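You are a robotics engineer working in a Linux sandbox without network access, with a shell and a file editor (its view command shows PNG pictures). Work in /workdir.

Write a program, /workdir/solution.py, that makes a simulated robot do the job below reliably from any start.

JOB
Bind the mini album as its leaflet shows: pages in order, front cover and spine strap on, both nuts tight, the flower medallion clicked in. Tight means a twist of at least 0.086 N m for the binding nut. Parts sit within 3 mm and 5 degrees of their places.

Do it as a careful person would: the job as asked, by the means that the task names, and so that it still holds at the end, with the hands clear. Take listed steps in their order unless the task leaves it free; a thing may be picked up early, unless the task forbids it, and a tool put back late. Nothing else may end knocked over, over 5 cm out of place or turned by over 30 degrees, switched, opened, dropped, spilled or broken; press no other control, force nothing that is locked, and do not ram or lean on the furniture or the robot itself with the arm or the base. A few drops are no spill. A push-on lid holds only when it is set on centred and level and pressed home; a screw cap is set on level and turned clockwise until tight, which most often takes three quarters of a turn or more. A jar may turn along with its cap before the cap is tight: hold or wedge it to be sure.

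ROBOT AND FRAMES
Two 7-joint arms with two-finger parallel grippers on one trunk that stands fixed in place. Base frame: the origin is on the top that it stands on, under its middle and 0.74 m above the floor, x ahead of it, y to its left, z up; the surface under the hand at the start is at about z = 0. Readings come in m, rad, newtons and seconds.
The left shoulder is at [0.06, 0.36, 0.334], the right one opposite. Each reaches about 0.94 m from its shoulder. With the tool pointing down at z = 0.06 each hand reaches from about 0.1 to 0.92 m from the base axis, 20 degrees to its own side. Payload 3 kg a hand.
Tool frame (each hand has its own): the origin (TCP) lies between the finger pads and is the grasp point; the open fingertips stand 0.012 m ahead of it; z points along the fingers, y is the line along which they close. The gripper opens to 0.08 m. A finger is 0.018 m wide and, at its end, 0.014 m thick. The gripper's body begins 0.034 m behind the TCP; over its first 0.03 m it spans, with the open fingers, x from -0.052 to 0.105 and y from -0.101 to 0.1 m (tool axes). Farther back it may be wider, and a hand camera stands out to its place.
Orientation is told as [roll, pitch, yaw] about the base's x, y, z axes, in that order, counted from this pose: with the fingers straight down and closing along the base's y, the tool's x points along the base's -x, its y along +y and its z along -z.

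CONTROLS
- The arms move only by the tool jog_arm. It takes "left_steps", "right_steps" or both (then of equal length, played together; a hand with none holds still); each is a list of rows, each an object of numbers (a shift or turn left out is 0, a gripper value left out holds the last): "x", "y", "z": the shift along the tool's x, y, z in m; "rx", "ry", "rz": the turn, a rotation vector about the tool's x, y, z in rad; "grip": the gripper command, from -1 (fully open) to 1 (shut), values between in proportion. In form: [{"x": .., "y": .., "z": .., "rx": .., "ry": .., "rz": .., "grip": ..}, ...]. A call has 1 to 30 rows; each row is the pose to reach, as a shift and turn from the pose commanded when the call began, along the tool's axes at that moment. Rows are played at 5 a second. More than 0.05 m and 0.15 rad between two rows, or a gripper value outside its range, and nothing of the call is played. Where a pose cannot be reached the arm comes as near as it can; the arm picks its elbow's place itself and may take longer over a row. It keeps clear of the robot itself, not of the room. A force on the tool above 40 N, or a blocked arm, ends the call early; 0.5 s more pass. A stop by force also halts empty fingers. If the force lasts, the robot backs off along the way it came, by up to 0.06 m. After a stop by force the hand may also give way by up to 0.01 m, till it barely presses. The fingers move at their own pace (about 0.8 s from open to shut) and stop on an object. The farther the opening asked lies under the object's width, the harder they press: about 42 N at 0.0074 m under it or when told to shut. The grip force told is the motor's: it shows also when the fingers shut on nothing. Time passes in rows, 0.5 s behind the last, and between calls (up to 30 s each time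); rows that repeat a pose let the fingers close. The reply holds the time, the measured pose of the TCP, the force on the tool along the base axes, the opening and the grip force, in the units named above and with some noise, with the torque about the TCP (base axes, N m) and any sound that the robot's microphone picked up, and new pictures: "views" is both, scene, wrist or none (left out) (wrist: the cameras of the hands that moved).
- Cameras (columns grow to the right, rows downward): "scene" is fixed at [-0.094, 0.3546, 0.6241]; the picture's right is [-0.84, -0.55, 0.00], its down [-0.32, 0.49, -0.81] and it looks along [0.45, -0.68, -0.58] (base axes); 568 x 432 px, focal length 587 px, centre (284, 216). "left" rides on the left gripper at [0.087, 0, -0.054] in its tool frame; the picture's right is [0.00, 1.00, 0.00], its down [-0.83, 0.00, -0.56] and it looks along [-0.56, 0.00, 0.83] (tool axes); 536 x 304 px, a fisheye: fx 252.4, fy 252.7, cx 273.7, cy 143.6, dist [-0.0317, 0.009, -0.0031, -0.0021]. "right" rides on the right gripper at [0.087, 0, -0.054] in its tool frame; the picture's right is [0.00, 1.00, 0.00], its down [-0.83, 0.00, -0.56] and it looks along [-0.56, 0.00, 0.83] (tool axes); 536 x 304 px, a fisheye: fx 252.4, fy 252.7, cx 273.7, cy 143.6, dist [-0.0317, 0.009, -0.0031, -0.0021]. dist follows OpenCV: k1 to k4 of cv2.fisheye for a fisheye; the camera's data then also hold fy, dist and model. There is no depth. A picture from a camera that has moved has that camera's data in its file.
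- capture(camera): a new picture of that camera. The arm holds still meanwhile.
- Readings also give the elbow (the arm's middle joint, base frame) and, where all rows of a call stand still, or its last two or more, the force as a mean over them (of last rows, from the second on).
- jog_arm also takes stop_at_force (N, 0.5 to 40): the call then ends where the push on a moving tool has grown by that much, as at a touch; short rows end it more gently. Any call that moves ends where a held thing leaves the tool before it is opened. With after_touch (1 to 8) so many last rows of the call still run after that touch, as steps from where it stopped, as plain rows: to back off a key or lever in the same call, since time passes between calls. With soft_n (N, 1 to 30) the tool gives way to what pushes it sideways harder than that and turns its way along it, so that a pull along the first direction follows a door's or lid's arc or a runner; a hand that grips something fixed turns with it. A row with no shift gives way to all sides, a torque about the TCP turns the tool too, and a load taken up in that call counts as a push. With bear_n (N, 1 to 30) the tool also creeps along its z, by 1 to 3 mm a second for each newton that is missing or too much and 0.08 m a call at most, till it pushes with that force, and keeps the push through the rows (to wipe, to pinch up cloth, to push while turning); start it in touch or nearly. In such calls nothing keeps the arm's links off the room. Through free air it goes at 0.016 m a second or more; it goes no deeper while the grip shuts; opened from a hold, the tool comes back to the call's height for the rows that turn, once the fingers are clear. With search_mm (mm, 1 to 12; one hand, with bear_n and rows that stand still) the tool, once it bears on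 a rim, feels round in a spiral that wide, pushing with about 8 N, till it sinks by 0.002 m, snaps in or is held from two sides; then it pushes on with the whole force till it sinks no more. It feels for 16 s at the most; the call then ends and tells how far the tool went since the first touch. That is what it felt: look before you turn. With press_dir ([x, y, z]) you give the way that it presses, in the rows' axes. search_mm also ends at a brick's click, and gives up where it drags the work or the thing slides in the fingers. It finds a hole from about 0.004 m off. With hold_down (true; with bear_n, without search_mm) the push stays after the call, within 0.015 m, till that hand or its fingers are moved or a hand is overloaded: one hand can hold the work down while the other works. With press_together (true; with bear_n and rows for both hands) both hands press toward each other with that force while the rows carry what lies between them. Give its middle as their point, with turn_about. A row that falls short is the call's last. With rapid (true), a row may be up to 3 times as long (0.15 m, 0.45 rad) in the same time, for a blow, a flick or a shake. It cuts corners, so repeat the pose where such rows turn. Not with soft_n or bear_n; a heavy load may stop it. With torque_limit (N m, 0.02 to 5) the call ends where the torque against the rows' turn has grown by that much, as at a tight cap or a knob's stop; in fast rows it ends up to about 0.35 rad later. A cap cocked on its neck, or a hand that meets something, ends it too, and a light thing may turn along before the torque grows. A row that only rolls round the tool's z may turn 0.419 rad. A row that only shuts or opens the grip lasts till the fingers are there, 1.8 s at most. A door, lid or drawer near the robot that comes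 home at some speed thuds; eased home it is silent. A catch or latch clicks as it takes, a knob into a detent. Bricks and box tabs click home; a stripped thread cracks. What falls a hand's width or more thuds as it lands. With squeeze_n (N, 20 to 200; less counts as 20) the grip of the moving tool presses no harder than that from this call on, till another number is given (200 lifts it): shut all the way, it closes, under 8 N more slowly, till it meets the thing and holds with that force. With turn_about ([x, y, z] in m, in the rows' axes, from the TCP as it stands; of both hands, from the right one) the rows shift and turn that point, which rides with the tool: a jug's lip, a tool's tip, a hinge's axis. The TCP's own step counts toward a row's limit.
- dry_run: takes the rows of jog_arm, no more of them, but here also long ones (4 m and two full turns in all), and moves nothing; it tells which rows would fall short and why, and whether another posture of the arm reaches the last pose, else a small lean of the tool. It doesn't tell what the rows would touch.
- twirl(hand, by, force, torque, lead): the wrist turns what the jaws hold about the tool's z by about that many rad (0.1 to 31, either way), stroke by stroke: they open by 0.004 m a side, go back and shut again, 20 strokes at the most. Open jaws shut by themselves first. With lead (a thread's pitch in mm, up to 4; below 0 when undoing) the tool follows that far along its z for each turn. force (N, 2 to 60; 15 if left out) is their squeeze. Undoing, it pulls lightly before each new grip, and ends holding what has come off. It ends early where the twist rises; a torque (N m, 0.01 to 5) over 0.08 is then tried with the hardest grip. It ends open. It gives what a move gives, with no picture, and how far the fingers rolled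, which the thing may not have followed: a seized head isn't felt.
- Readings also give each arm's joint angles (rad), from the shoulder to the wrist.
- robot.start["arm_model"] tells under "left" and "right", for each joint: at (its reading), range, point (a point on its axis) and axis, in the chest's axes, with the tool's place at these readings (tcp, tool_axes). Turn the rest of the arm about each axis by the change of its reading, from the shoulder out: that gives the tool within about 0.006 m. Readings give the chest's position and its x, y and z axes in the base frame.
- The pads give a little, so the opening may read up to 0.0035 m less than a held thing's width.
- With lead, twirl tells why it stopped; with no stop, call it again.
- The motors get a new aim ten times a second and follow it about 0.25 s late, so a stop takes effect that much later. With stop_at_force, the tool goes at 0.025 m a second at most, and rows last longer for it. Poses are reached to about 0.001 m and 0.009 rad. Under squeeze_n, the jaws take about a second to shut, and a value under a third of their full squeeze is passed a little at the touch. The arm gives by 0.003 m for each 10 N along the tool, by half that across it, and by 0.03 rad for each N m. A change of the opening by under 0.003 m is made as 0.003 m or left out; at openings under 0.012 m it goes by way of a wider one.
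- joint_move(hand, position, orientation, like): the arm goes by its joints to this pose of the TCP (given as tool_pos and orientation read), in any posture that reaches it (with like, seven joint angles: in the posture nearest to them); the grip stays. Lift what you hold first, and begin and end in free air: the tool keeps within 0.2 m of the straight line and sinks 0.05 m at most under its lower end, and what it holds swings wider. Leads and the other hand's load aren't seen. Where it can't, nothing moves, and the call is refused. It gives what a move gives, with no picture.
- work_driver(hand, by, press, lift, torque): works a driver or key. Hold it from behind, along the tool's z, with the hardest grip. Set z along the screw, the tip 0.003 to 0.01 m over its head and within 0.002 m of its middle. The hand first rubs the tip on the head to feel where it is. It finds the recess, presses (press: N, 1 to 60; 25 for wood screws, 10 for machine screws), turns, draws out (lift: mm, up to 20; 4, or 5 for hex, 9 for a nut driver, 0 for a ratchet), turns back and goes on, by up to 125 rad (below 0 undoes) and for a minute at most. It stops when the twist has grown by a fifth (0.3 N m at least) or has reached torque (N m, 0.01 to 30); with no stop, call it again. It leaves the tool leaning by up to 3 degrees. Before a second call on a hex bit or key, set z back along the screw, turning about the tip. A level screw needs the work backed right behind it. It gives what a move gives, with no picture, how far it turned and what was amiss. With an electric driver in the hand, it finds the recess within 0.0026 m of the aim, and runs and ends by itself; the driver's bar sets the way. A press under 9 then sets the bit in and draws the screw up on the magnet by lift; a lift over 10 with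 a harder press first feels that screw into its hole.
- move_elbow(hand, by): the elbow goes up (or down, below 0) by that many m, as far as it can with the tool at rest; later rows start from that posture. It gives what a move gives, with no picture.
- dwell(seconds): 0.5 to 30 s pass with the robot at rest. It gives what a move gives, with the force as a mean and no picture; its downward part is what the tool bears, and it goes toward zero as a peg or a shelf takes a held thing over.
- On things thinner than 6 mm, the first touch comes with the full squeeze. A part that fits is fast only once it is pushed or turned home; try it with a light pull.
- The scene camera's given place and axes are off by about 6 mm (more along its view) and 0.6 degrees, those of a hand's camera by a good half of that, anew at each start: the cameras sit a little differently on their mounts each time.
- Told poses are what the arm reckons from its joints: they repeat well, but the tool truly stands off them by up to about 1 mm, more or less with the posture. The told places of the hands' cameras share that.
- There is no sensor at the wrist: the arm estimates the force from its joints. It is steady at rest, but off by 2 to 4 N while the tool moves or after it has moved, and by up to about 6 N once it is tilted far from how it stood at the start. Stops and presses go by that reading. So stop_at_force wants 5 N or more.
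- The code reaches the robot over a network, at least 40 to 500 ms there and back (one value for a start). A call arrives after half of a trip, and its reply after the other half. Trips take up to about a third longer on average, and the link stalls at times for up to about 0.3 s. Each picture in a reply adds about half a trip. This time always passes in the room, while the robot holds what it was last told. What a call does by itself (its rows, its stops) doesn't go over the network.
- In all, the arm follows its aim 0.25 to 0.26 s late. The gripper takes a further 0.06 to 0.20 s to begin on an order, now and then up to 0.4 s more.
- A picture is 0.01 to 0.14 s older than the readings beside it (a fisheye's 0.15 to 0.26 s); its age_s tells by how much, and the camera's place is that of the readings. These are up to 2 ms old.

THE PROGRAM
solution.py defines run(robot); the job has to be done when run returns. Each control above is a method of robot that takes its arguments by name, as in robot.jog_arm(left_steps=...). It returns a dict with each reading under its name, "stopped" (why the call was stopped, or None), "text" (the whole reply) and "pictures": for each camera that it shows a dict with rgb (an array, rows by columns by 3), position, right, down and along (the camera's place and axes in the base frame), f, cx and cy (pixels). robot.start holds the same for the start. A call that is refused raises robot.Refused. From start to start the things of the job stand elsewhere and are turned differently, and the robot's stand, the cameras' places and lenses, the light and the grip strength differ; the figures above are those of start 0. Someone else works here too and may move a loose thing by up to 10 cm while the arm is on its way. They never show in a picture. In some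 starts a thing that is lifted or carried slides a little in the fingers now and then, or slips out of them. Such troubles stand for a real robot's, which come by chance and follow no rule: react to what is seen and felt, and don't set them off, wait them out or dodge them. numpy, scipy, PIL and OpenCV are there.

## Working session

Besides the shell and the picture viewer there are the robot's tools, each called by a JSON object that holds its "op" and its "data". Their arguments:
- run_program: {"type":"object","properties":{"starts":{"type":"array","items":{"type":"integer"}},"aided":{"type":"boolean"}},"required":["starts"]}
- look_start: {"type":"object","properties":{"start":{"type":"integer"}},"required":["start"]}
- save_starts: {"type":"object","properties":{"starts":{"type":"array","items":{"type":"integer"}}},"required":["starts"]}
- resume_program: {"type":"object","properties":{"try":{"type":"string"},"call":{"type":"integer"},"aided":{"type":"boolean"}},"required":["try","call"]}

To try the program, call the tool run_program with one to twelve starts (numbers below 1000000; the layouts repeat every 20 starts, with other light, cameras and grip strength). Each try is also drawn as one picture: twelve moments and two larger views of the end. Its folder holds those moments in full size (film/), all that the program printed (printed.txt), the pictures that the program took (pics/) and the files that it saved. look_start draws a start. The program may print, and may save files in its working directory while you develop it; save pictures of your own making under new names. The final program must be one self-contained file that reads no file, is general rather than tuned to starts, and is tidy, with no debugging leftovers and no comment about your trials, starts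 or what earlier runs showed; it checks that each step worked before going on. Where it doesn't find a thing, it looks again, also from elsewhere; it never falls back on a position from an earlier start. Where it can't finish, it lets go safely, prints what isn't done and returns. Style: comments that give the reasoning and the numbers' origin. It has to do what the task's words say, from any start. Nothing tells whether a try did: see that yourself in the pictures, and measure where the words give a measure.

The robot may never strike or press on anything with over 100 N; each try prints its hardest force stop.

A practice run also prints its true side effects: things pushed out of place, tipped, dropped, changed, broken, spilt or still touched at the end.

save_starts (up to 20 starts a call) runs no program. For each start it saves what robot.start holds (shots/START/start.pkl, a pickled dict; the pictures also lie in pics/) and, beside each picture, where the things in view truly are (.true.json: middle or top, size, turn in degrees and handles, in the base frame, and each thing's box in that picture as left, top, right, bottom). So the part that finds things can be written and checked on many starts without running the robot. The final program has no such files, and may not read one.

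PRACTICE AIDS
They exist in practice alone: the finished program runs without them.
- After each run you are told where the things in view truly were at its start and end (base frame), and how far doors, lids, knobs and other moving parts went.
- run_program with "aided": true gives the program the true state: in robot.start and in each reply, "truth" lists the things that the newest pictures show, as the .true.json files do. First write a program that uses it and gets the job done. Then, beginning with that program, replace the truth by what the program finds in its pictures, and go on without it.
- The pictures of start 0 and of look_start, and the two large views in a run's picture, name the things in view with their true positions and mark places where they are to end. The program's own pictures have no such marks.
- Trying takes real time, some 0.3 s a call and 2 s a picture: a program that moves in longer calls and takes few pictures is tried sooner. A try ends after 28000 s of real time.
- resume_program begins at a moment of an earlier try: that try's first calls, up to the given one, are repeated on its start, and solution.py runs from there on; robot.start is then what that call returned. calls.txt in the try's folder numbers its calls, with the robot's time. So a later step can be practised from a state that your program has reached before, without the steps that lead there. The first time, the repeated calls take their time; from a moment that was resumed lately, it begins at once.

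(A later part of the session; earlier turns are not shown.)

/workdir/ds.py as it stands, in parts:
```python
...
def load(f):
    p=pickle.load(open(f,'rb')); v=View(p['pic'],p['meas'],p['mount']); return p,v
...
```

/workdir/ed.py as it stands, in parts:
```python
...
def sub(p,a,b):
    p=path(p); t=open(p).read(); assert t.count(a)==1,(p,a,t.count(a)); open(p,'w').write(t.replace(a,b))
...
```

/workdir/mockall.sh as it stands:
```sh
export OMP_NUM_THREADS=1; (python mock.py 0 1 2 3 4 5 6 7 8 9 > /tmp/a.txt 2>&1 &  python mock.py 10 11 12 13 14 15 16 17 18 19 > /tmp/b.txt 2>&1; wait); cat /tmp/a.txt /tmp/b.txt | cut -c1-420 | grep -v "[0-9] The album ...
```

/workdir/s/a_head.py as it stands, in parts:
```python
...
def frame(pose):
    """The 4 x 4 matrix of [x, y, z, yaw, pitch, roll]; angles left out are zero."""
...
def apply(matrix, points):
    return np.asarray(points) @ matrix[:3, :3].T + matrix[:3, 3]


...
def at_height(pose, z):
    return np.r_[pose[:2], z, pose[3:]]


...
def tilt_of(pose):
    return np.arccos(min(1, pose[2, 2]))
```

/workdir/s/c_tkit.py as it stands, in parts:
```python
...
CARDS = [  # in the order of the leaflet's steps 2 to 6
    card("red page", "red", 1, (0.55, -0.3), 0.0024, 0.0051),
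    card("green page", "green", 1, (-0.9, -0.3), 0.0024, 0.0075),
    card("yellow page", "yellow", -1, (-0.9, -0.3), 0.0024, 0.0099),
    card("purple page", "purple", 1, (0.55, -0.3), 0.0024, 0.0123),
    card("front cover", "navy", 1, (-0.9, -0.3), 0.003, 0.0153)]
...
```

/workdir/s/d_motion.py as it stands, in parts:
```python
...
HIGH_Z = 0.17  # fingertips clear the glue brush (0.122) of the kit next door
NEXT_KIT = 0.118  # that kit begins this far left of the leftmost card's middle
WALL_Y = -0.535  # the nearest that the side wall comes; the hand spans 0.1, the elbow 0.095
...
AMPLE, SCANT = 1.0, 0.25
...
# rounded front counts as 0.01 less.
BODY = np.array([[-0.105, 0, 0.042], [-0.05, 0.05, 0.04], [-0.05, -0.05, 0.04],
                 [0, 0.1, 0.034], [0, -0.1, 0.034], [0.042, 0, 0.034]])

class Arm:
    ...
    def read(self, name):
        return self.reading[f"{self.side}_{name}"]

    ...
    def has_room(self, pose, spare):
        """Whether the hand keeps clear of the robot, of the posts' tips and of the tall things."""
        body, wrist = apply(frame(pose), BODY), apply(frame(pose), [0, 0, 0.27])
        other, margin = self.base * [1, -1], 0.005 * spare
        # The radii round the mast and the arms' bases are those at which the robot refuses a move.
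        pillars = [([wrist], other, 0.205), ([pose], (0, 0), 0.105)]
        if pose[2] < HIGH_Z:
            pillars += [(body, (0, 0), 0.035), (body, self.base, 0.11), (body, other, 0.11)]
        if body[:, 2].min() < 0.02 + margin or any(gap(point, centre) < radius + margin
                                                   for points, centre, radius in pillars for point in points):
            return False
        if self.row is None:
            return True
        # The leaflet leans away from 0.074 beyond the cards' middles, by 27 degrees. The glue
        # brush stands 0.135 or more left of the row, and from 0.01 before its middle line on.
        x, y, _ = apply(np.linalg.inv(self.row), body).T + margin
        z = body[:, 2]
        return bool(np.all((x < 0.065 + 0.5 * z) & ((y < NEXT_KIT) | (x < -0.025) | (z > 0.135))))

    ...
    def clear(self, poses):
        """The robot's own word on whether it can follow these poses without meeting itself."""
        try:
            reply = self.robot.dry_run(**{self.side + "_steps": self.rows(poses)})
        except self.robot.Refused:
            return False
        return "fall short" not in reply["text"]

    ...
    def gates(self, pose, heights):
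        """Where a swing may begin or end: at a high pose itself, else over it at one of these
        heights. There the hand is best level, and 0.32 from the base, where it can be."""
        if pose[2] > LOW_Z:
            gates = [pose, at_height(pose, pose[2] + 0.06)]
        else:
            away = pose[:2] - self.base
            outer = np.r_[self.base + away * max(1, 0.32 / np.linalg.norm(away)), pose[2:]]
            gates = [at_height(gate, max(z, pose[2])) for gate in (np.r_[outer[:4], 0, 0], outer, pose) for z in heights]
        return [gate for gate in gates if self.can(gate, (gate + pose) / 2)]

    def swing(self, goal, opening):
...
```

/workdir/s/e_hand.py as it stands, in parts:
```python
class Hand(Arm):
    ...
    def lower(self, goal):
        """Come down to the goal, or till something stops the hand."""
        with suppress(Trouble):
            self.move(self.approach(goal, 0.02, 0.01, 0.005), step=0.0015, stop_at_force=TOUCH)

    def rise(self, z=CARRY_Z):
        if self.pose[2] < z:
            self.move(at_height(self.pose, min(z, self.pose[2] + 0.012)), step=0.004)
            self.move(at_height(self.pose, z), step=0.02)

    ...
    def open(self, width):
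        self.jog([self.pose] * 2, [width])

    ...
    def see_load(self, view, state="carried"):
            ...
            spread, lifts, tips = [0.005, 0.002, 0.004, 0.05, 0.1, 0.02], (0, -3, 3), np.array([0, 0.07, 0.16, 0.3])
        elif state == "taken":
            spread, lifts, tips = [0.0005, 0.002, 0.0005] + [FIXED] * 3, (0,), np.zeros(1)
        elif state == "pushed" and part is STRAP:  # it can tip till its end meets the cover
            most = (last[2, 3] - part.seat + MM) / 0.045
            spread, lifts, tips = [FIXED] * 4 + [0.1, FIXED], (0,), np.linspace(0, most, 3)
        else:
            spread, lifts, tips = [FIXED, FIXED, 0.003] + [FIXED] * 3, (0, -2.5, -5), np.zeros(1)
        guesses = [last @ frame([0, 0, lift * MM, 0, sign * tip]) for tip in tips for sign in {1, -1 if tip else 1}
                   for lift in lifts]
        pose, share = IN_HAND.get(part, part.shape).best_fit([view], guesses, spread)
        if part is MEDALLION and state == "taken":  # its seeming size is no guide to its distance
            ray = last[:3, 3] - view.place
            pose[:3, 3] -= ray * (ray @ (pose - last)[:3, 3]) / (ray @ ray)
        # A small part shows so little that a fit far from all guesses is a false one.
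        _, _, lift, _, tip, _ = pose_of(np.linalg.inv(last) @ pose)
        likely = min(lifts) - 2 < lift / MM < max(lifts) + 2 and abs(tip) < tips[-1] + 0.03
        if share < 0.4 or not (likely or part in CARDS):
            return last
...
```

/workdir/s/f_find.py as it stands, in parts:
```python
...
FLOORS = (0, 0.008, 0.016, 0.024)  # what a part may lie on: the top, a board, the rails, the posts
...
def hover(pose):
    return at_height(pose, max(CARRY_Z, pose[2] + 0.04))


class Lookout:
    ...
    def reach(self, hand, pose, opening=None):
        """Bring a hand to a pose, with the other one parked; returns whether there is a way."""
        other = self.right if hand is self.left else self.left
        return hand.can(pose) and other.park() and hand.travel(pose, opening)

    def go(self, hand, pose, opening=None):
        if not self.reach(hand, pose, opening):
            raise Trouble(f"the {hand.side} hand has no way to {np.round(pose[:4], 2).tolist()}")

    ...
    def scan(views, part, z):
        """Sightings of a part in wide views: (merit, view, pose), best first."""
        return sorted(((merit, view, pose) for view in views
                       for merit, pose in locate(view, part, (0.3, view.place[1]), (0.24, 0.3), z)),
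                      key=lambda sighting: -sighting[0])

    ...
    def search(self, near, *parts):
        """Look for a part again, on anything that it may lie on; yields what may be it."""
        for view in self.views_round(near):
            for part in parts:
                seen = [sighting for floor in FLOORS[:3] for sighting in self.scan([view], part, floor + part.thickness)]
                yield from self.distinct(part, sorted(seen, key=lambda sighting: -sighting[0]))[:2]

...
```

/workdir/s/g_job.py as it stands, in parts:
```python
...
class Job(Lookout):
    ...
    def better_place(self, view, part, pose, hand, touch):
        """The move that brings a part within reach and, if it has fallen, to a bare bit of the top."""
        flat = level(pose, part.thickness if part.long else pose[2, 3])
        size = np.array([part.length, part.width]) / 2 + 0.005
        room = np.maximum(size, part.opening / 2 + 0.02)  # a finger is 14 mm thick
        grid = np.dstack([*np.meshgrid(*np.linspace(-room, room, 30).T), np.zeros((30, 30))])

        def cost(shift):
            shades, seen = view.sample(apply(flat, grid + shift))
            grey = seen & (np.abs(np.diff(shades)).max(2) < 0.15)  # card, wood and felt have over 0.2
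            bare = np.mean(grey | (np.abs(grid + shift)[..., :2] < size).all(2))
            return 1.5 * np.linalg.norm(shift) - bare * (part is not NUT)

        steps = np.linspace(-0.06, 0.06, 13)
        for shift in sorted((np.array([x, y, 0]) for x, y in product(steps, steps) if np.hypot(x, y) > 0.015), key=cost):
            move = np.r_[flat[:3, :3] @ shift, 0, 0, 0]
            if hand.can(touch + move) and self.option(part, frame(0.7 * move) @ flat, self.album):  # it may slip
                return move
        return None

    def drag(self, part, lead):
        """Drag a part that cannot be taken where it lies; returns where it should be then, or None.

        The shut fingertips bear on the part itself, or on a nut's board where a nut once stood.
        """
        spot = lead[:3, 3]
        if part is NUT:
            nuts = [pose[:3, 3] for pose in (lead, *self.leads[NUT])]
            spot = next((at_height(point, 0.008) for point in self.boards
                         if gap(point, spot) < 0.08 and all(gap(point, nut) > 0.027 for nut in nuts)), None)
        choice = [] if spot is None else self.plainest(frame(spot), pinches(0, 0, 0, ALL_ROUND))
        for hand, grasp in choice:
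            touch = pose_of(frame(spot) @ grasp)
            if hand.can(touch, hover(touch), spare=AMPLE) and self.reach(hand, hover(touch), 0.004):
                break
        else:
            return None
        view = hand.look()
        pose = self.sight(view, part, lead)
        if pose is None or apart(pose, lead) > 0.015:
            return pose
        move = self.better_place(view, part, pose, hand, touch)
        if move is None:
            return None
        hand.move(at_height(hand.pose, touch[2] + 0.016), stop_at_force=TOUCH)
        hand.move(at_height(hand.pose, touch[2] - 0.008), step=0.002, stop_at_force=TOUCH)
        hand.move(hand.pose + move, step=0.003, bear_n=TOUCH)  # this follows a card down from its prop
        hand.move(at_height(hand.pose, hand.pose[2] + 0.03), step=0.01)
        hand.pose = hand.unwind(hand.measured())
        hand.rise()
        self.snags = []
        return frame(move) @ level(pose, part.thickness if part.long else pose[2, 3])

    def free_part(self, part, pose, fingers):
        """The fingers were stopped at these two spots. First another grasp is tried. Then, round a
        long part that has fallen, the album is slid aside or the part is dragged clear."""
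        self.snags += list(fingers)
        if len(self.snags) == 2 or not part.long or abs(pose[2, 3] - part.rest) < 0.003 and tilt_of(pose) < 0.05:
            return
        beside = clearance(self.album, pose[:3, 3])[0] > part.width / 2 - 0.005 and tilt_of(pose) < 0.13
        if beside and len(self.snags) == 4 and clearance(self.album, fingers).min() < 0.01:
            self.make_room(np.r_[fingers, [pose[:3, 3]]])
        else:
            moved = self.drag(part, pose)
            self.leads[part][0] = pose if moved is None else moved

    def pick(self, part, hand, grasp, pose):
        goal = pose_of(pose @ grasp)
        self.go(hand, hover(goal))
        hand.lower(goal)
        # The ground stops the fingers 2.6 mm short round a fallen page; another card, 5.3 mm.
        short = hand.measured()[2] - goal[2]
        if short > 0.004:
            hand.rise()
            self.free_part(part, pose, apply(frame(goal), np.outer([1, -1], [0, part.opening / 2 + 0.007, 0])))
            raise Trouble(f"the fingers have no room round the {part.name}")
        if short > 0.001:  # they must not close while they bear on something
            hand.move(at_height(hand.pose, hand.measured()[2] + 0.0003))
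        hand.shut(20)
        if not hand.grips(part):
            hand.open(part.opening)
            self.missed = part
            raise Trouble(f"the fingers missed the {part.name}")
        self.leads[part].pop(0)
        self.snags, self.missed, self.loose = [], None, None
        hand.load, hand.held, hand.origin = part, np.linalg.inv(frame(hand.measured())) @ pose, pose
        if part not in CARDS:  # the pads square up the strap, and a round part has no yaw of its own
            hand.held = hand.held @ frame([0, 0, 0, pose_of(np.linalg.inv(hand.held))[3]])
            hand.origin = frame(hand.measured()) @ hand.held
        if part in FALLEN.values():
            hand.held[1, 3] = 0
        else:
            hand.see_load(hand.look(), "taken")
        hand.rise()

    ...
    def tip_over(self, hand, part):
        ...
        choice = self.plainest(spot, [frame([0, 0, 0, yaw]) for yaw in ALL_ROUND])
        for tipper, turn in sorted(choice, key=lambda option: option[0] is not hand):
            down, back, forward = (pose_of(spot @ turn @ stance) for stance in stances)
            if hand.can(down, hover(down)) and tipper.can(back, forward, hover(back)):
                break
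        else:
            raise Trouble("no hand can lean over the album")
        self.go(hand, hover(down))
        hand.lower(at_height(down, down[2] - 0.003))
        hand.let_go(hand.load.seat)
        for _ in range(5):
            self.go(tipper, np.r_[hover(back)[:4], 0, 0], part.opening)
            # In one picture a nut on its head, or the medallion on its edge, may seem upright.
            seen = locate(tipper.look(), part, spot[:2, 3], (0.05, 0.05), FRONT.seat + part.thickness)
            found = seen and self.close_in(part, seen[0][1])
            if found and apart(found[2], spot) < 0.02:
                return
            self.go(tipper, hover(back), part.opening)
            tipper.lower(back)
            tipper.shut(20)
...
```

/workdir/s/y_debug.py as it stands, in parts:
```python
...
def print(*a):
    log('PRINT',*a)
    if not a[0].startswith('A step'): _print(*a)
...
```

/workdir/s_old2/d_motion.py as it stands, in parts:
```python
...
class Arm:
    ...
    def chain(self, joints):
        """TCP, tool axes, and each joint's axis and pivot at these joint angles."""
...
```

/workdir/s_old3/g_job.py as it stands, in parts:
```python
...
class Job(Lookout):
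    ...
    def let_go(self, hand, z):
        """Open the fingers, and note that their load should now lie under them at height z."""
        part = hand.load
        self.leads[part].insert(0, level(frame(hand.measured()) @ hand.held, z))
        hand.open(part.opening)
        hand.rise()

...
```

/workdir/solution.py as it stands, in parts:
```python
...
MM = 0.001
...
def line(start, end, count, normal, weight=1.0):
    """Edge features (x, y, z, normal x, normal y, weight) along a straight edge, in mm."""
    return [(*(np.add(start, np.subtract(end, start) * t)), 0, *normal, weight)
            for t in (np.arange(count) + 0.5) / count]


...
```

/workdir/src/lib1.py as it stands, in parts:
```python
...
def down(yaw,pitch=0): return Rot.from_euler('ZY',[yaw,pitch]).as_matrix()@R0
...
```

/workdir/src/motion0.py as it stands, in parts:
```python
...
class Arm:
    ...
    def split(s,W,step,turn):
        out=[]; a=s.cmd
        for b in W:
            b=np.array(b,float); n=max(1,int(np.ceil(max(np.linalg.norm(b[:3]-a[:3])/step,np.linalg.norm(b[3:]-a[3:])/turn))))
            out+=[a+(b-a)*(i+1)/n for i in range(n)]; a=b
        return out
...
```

```bash
cd /workdir && for s in 400 411 405; do echo == $s; grep -A200 "LANDED spine" runs/056_start$s/log.txt | grep -v "see_album\|^sight\|JOG True\|^  v" | cut -c1-250 | head -14; done; echo == 403; grep -A900 "LANDED spine" runs/056_start403/log.txt | grep "PRINT\|close_in\|CHECK\|LANDED\|passed\|shut" | cut -c1-200 | head -90 | tail -62
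```

```text
== 400
LANDED spine strap [([248.0, -144.0, 5.0], 101.0, 110, [-2.0, 13.0])]
PRINT A step did not work out: the spine strap has slipped out of the fingers
close_in spine strap False
close_in fallen spine strap ('left', [0.0, 0.0], [246.4, -145.6, 10.2, 200.0, 0.0, 0.0], ('T', [248.0, -144.0, 5.0], -2950, 110, [-2.0, 13.0]))
  JOG False row 2 (left hand): the force on the tool changed by as much [246.2, -145.7, 21.4, 202.0, -2.0, -4.0] [246.5, -146.0, 27.7, 204.0, 6.0, -2.0] [-0.2, -0.1, 0.4] []
PRINT A step did not work out: the fingers have no room round the fallen spine strap
close_in spine strap False
close_in fallen spine strap ('left', [0.0, 0.0], [245.8, -145.7, 9.8, 200.0, 0.0, 0.0], ('T', [248.0, -144.0, 5.0], -2950, 110, [-2.0, 13.0]))
  JOG False row 2 (left hand): the force on the tool changed by as much [246.3, -145.8, 20.9, 205.0, -4.0, 3.0] [245.7, -145.8, 27.7, 201.0, -1.0, -4.0] [-0.2, -0.5, 2.1] []
shut [293.1, -196.8, 30.8, -119.0, 0.0, 4.0] 0.0031 43.8 [-1.1, -0.7, 0.4]
slide [278.5, -220.8, -3001.6]
PRINT A step did not work out: the fingers have no room round the fallen spine strap
close_in spine strap False
close_in fallen spine strap ('left', [0.0, 0.0], [247.2, -145.4, 7.6, 200.0, 0.0, 0.0], ('T', [248.0, -144.0, 5.0], -2950, 110, [-2.0, 13.0]))
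== 411
LANDED spine strap [([176.0, -17.0, 5.0], 82.0, 110, [-2.0, 13.0])]
PRINT A step did not work out: the spine strap has slipped out of the fingers
  SWING right [400.0, -360.0, 500.0, 0.0, 0.0, 0.0] q3 -0.002
  SWING left [210.6, -58.6, 170.0, -419.0, 0.0, 0.0] q3 0.115
close_in spine strap False
close_in fallen spine strap ('left', [0.0, 0.0], [177.5, -15.1, 5.2, -141.6, 0.0, 0.0], ('T', [176.0, -17.0, 5.0], 3002, 110, [-2.0, 13.0]))
  JOG False row 2 (left hand): the force on the tool changed by as much [177.6, -15.1, 22.3, -138.2, -5.0, 0.0] [176.9, -15.4, 27.4, -136.0, -7.0, -2.0] [-0.9, -0.9, 0.4] []
PRINT A step did not work out: the fingers have no room round the fallen spine strap
close_in spine strap False
close_in fallen spine strap ('left', [0.0, 0.0], [179.3, -16.1, 4.3, -141.6, 0.0, 0.0], ('T', [176.0, -17.0, 5.0], 3002, 110, [-2.0, 13.0]))
  JOG False row 2 (left hand): the force on the tool changed by as much [179.2, -16.2, 21.0, -142.2, -2.0, 0.0] [179.0, -15.9, 27.2, -141.0, 2.0, 0.0] [-1.9, -0.8, 0.3] []
PRINT A step did not work out: the fingers have no room round the fallen spine strap
close_in spine strap False
close_in fallen spine strap ('left', [0.0, 0.0], [176.0, -14.6, 7.5, -141.6, 0.0, 0.0], ('T', [176.0, -17.0, 5.0], 3002, 110, [-2.0, 13.0]))
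== 405
LANDED spine strap [([181.0, -3.0, 5.0], 82.0, 180, [0.0, 9.0])]
PRINT A step did not work out: the spine strap has slipped out of the fingers
  SWING right [400.0, -360.0, 500.0, 0.0, 0.0, 0.0] q3 0.0
  SWING left [213.9, -40.3, 170.0, -174.0, 0.0, 0.0] q3 0.044
triangulate [181.5, -2.4, 8.9, -142.0, -4.9, -0.0] 1.0
close_in spine strap ('left', [0.0, 0.0], [181.5, -2.4, 9.0, -143.0, -0.0, -0.0], ('T', [181.0, -3.0, 5.0], 3002, 180, [0.0, 9.0]))
  JOG False row 4 (left hand): the force on the tool changed by as much [181.5, -2.4, 22.6, -144.1, -0.0, 4.0] [181.3, -2.7, 27.5, -140.0, -3.0, -2.0] [0.0, -0.2, 4.0] ['head pan, tilt: [-0.175, 1.056]']
PRINT A step did not work out: the fingers have no room round the spine strap
triangulate [181.7, -2.6, 8.5, -140.9, -4.1, 0.0] 1.0
close_in spine strap ('left', [0.0, 0.0], [181.6, -2.5, 8.6, -141.9, -0.0, -0.0], ('T', [181.0, -3.0, 5.0], 3002, 180, [0.0, 9.0]))
shut [181.1, -2.8, 23.2, -140.0, -7.0, 5.0] 0.0 18.0 [1.3, -1.8, 2.0]
PRINT A step did not work out: the fingers missed the spine strap
close_in fallen spine strap ('left', [0.0, 0.0], [181.4, -2.5, 7.7, -141.6, 0.0, 0.0], ('T', [181.0, -3.0, 5.0], 3002, 180, [0.0, 9.0]))
  JOG False row 2 (left hand): the force on the tool changed by as much [181.1, -3.2, 19.9, -134.8, -2.0, -9.0] [181.2, -2.9, 22.6, -136.0, -4.0, 0.0] [0.6, -1.3, 2.8] ['head pan, tilt: [-0.175, 1.056]']
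== 403
PRINT A step did not work out: the fingers missed the spine strap
close_in fallen spine strap ('left', [0.0, 0.0], [269.4, -80.0, 24.9, 120.0, 0.0, 0.0], ('T', [270.0, -80.0, 20.0], -3019, 180, [16.0, 25.0]))
shut [269.0, -79.4, 31.6, 120.0, 0.0, -2.0] 0.0122 18.3 [2.5, 0.6, 1.0]
PRINT A step did not work out: the spine strap had fallen over
close_in spine strap ('left', [0.0, 0.0], [271.8, -80.6, 14.3, -271.7, 0.0, -0.0], ('T', [271.0, -80.0, 21.0], 2880, 110, [13.0, 29.0]))
shut [271.7, -80.4, 27.9, -272.0, -11.0, -2.0] 0.0085 21.3 [1.3, 1.2, 0.7]
CHECKPOINT strap 1452.6
close_in binding nut ('left', [0.0, 0.0], [272.4, -220.2, 19.7, -0.0, -0.0, -0.0], ('T', [273.0, -221.0, 14.0], -3072, 0, [8.0, 20.0]))
shut [272.6, -220.4, 24.3, -2.0, 0.0, -3.0] 0.0154 18.1 [0.9, 0.4, 1.3]
LANDED binding nut [([300.0, -75.0, 24.0], 176.0, 90, [16.0, 32.0])]
PRINT A step did not work out: the binding nut has slipped out of the fingers
close_in binding nut False
close_in fallen binding nut ('left', [3141.6, 0.0], [299.9, -77.2, 24.6, 1500.0, 0.0, 0.0], ('T', [300.0, -75.0, 24.0], -1641, 90, [16.0, 32.0]))
shut [300.3, -77.1, 32.1, -1642.0, 7.0, -3.0] 0.015 18.3 [0.8, 1.0, 0.6]
shut [267.7, -82.5, 30.4, -1164.0, -438.0, 3.0] 0.015 19.3 [0.3, 1.1, 1.3]
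shut [268.2, -82.8, 30.1, -1157.0, -433.0, 0.0] 0.0149 17.2 [1.9, 0.8, 0.2]
shut [268.2, -82.5, 30.2, -1159.0, -445.0, 0.0] 0.015 16.9 [1.3, 0.8, 0.5]
close_in binding nut ('left', [0.0, 0.0], [272.2, -91.4, 26.5, -0.0, -0.0, -0.0], ('T', [272.0, -91.0, 21.0], -1937, 0, [16.0, 27.0]))
PRINT A step did not work out: the binding nut had fallen over
close_in binding nut ('left', [1047.2, 0.0], [271.6, -91.1, 27.4, -1155.0, -0.0, 0.0], ('T', [272.0, -91.0, 21.0], -1937, 0, [16.0, 27.0]))
shut [271.6, -91.0, 32.2, -105.0, 3.0, -3.0] 0.015 17.1 [0.2, 1.9, 1.7]
close_in binding nut False
close_in fallen binding nut False
close_in binding nut ('left', [0.0, 0.0], [283.6, -285.7, 19.5, -0.0, -0.0, -0.0], ('T', [284.0, -286.0, 14.0], 1379, 0, [8.0, 20.0]))
PRINT A step did not work out: the binding nut lies beside its place
close_in binding nut ('left', [0.0, 0.0], [283.3, -285.3, 19.7, -0.0, -0.0, 0.0], ('T', [284.0, -286.0, 14.0], 1379, 0, [8.0, 20.0]))
shut [283.5, -285.0, 24.4, -4.0, -2.0, 2.0] 0.015 18.7 [1.0, 2.2, 1.1]
PRINT A step did not work out: the hand met something on its way down
close_in binding nut ('left', [0.0, 0.0], [315.5, -52.9, 39.4, -77.0, -0.0, 0.0], ('T', [315.0, -53.0, 34.0], 1257, 2, [28.0, 40.0]))
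CHECKPOINT nut1 1863.6
close_in binding nut False
close_in fallen binding nut False
  JOG False row 4 (right hand): the force on the tool passed its limit  [395.0, 161.8, 65.0, 1534.8, 0.0, 0.0] [395.5, 162.7, 88.2, 1538.0, -2.0, -5.0] [-0.4, 3.9, 0.3] []
PRINT A step did not work out: the right hand stopped on its way (stopped in row 4 (right hand): the force on the tool passed its limit at 48 N (the readings are from after the stop); the commanded po
close_in binding nut False
close_in fallen binding nut ('left', [0.0, 0.0], [315.5, -58.8, 32.2, -283.2, 0.0, 0.0], ('T', [314.0, -64.0, 23.0], -1676, 90, [13.0, 33.0]))
shut [315.9, -59.5, 39.0, -285.0, 7.0, -5.0] 0.0246 18.5 [2.9, 0.7, 0.5]
PRINT A step did not work out: the fingers missed the fallen binding nut
close_in binding nut False
close_in fallen binding nut False
close_in binding nut False
close_in fallen binding nut False
close_in binding nut False
close_in fallen binding nut False
close_in binding nut False
close_in fallen binding nut False
close_in binding nut False
close_in fallen binding nut False
close_in binding nut False
close_in fallen binding nut False
close_in binding nut False
close_in fallen binding nut False
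close_in binding nut False
close_in fallen binding nut False
close_in binding nut False
close_in fallen binding nut False
close_in binding nut False
close_in fallen binding nut False
close_in binding nut False
close_in fallen binding nut False
close_in binding nut False
close_in fallen binding nut False
```

```bash
cd /workdir && cp -r s s_old10 && cat ed.py && cat > /tmp/e1.py <<'EOF'
from ed import *
f='s/g_job.py'
sub(f,'''    def drag(self, part, lead):
''','''    def on_rails(self, part, pose):
        return (part in CARDS and abs(pose[2, 3] - part.rest) < 0.003 and tilt_of(pose) < 0.05
                and abs((np.linalg.inv(self.left.row) @ pose)[0, 3]) < 0.025)

    def spacing(self, card, pose):
        """The move along the rails that sets a card at the kit's 0.088 from one that is too close."""
        offsets = [(np.linalg.inv(pose) @ lead)[1, 3] for other in CARDS if other is not card
                   for lead in self.leads.get(other, [])[:1]]
        nearest = min(offsets + [0.088], key=abs)
        if abs(nearest) > 0.083:
            return None
        return np.r_[pose[:3, 1] * (nearest - np.copysign(0.088, nearest)), 0, 0, 0]

    def drag(self, part, lead):
''')
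sub(f,'''spare=AMPLE) and self.reach(hand, hover(touch), 0.004):''','''spare=AMPLE) and self.reach(hand, hover(touch), 0.08):''')
sub(f,'''        move = self.better_place(view, part, pose, hand, touch)
        if move is None:
            return None
''','''        move = self.spacing(part, pose) if self.on_rails(part, pose) else self.better_place(view, part, pose, hand, touch)
        if move is None:
            return None
        hand.open(0.004)
''')
sub(f,'''        """The fingers were stopped at these two spots. First another grasp is tried. Then, round a
        long part that has fallen, the album is slid aside or the part is dragged clear."""
        self.snags += list(fingers)
        if len(self.snags) == 2 or not part.long or abs(pose[2, 3] - part.rest) < 0.003 and tilt_of(pose) < 0.05:
            return
''','''        """Something was in the fingers' way at these two spots. First another grasp is tried. Then,
        round a long part, the album is slid aside or the part is dragged clear."""
        self.snags += list(fingers)
        if len(self.snags) == 2 or not part.long:
            return
''')
sub(f,'''        self.go(hand, hover(goal))
        hand.lower(goal)
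''','''        fingers = apply(frame(goal), np.outer([1, -1], [0, part.opening / 2 + 0.007, 0]))
        self.go(hand, hover(goal))
        hand.lower(goal)
''')
sub(f,'''self.free_part(part, pose, apply(frame(goal), np.outer([1, -1], [0, part.opening / 2 + 0.007, 0])))''','''self.free_part(part, pose, fingers)''')
sub(f,'''            hand.open(part.opening)
            self.missed = part
''','''            hand.open(part.opening)
            hand.rise()
            self.missed = part
            if part in CARDS:  # they have caught what it lies on
                self.free_part(part, pose, fingers)
''')
sub(f,'''        hand.lower(at_height(down, down[2] - 0.003))
        hand.let_go(hand.load.seat)
''','''        hand.lower(at_height(down, down[2] - 0.003))
        if hand.load:
            hand.let_go(hand.load.seat)
''')
sub('s/d_motion.py','''BODY = np.array([[-0.105, 0, 0.042], [-0.05, 0.05, 0.04], [-0.05, -0.05, 0.04],
                 [0, 0.1, 0.034], [0, -0.1, 0.034], [0.042, 0, 0.034]])''','''BODY = np.array([[-0.105, 0, 0.042], [-0.05, 0.05, 0.04], [-0.05, -0.05, 0.04], [0, 0.1, 0.034],
                 [0, -0.1, 0.034], [0.02, 0.05, 0.034], [0.02, -0.05, 0.034], [0.042, 0, 0.034]])''')
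EOF
PYTHONPATH=. python /tmp/e1.py; python - <<'EOF'
import json,glob,numpy as np
for s in range(20):
    T={}
    for f in glob.glob(f'shots/{s}/**/*.true.json',recursive=True):
        j=json.load(open(f)); j=j if isinstance(j,list) else j.get('things',j)
        for t in j: T.setdefault(t['name'],[]).append(t)
    c=lambda t:np.array(t.get('centre') or t.get('middle') or t.get('top'))
    if 'brush glue' in T and 'album page' in T:
        p=max(map(c,T['album page']),key=lambda x:x[1]); print(s,np.round(c(T['brush glue'][0])-p,3),T['brush glue'][0].get('size'))
EOF
bash mockall.sh
```

```text
import glob
def path(p): return p if '/' in p else glob.glob('/workdir/s/'+p+'*')[0]
def sub(p,a,b):
    p=path(p); t=open(p).read(); assert t.count(a)==1,(p,a,t.count(a)); open(p,'w').write(t.replace(a,b))
def between(p,a,b,new):
    """replace from the start of a up to (not including) b"""
    p=path(p); t=open(p).read(); assert t.count(a)==1,(p,a,t.count(a)); i=t.index(a); j=t.index(b,i+1) if b else len(t); open(p,'w').write(t[:i]+new+t[j:])
0 [0.02  0.145 0.051] [0.016, 0.016, 0.108]
1 [0.016 0.12  0.051] [0.016, 0.016, 0.108]
2 [0.037 0.165 0.051] [0.016, 0.016, 0.108]
3 [0.011 0.122 0.051] [0.016, 0.016, 0.108]
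4 [0.02  0.155 0.051] [0.016, 0.016, 0.108]
5 [0.031 0.194 0.051] [0.016, 0.016, 0.108]
6 [0.019 0.155 0.051] [0.016, 0.016, 0.108]
7 [0.018 0.182 0.051] [0.016, 0.016, 0.108]
8 [0.034 0.196 0.051] [0.016, 0.016, 0.108]
9 [0.007 0.16  0.051] [0.016, 0.016, 0.108]
10 [0.036 0.101 0.051] [0.016, 0.016, 0.108]
11 [0.027 0.137 0.051] [0.016, 0.016, 0.108]
12 [0.014 0.116 0.051] [0.016, 0.016, 0.108]
13 [0.023 0.109 0.051] [0.016, 0.016, 0.108]
14 [0.008 0.135 0.051] [0.016, 0.016, 0.108]
15 [0.007 0.158 0.051] [0.016, 0.016, 0.108]
16 [0.027 0.159 0.051] [0.016, 0.016, 0.108]
17 [0.032 0.154 0.051] [0.016, 0.016, 0.108]
18 [0.029 0.117 0.051] [0.016, 0.016, 0.108]
19 [0.006 0.199 0.051] [0.016, 0.016, 0.108]
L0 3s elbow -0.412 slide [0.02, -0.0, 0.0] | The album is bound.
L8 2s elbow -0.370 NOIK[ 0.27 -0.05  0.06 -1.17 -0.25  0.  ] | The album is bound.
L14 7s elbow -0.460 slide [0.1, 0.04, 0.0] | The album is bound.
```

```bash
cd /workdir && cat > /tmp/e2.py <<'EOF'
from ed import *
sub('s/d_motion.py','''NEXT_KIT = 0.118  # that kit begins this far left of the leftmost card's middle''','''NEXT_KIT = 0.118  # that kit begins about this far left of the leftmost card's middle''')
sub('s/d_motion.py','''        # The leaflet leans away from 0.074 beyond the cards' middles, by 27 degrees. The glue
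        # brush stands 0.135 or more left of the row, and from 0.01 before its middle line on.
''','''        # The leaflet leans away from 0.074 beyond the cards' middles, by 27 degrees. The glue
        # brush stands left of the row, just beyond its middle line.
''')
sub('s/d_motion.py','''            gates = [at_height(gate, max(z, pose[2])) for gate in (np.r_[outer[:4], 0, 0], outer, pose) for z in heights]
''','''            gates = [at_height(gate, max(z, pose[2]))
                     for gate, z in product((np.r_[outer[:4], 0, 0], outer, pose), heights)]
''')
sub('s/e_hand.py','''        guesses = [last @ frame([0, 0, lift * MM, 0, sign * tip]) for tip in tips for sign in {1, -1 if tip else 1}
                   for lift in lifts]
''','''        both_ways = sorted({*tips, *-tips}, key=lambda tip: (abs(tip), -tip))
        guesses = [last @ frame([0, 0, lift * MM, 0, tip]) for tip, lift in product(both_ways, lifts)]
''')
sub('s/f_find.py','''                seen = [sighting for floor in FLOORS[:3] for sighting in self.scan([view], part, floor + part.thickness)]
''','''                seen = chain(*(self.scan([view], part, floor + part.thickness) for floor in FLOORS[:3]))
''')
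sub('s/g_job.py','''        move = self.spacing(part, pose) if self.on_rails(part, pose) else self.better_place(view, part, pose, hand, touch)
''','''        if self.on_rails(part, pose):
            move = self.spacing(part, pose)
        else:
            move = self.better_place(view, part, pose, hand, touch)
''')
sub('s/g_job.py','''        for shift in sorted((np.array([x, y, 0]) for x, y in product(steps, steps) if np.hypot(x, y) > 0.015), key=cost):
''','''        shifts = [np.array([x, y, 0]) for x, y in product(steps, steps) if np.hypot(x, y) > 0.015]
        for shift in sorted(shifts, key=cost):
''')
EOF
PYTHONPATH=. python /tmp/e2.py; cat s/[a-h]_*.py > solution.py; awk 'length>120{print FILENAME": "FNR": "length}' solution.py; python -m pyflakes solution.py 2>&1 | head; python - <<'EOF'
import ast,re
t=open('/workdir/solution.py').read(); m=ast.parse(t)
names=set()
for n in ast.walk(m):
    if isinstance(n,(ast.FunctionDef,ast.ClassDef)): names.add(n.name)
    if isinstance(n,ast.alias): names.add(n.asname or n.name)
for n in m.body:
    if isinstance(n,ast.Assign):
        for x in ast.walk(n.targets[0]):
            if isinstance(x,ast.Name): names.add(x.id)
print([n for n in names if len(re.findall(r'\b'+n+r'\b',t))<2], len(t.split('\n')))
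import numpy as np
tips=np.array([0,.07,.16]); print(sorted({*tips, *-tips}, key=lambda tip: (abs(tip), -tip)))
EOF
grep -n -i "start [0-9]\|trial\|debug\|run [0-9]\|layout" solution.py; cp solution.py tidy_v1.py
```

```text
python3.13: No module named pyflakes
['run'] 1793
[np.float64(0.0), np.float64(0.07), np.float64(-0.07), np.float64(0.16), np.float64(-0.16)]
```

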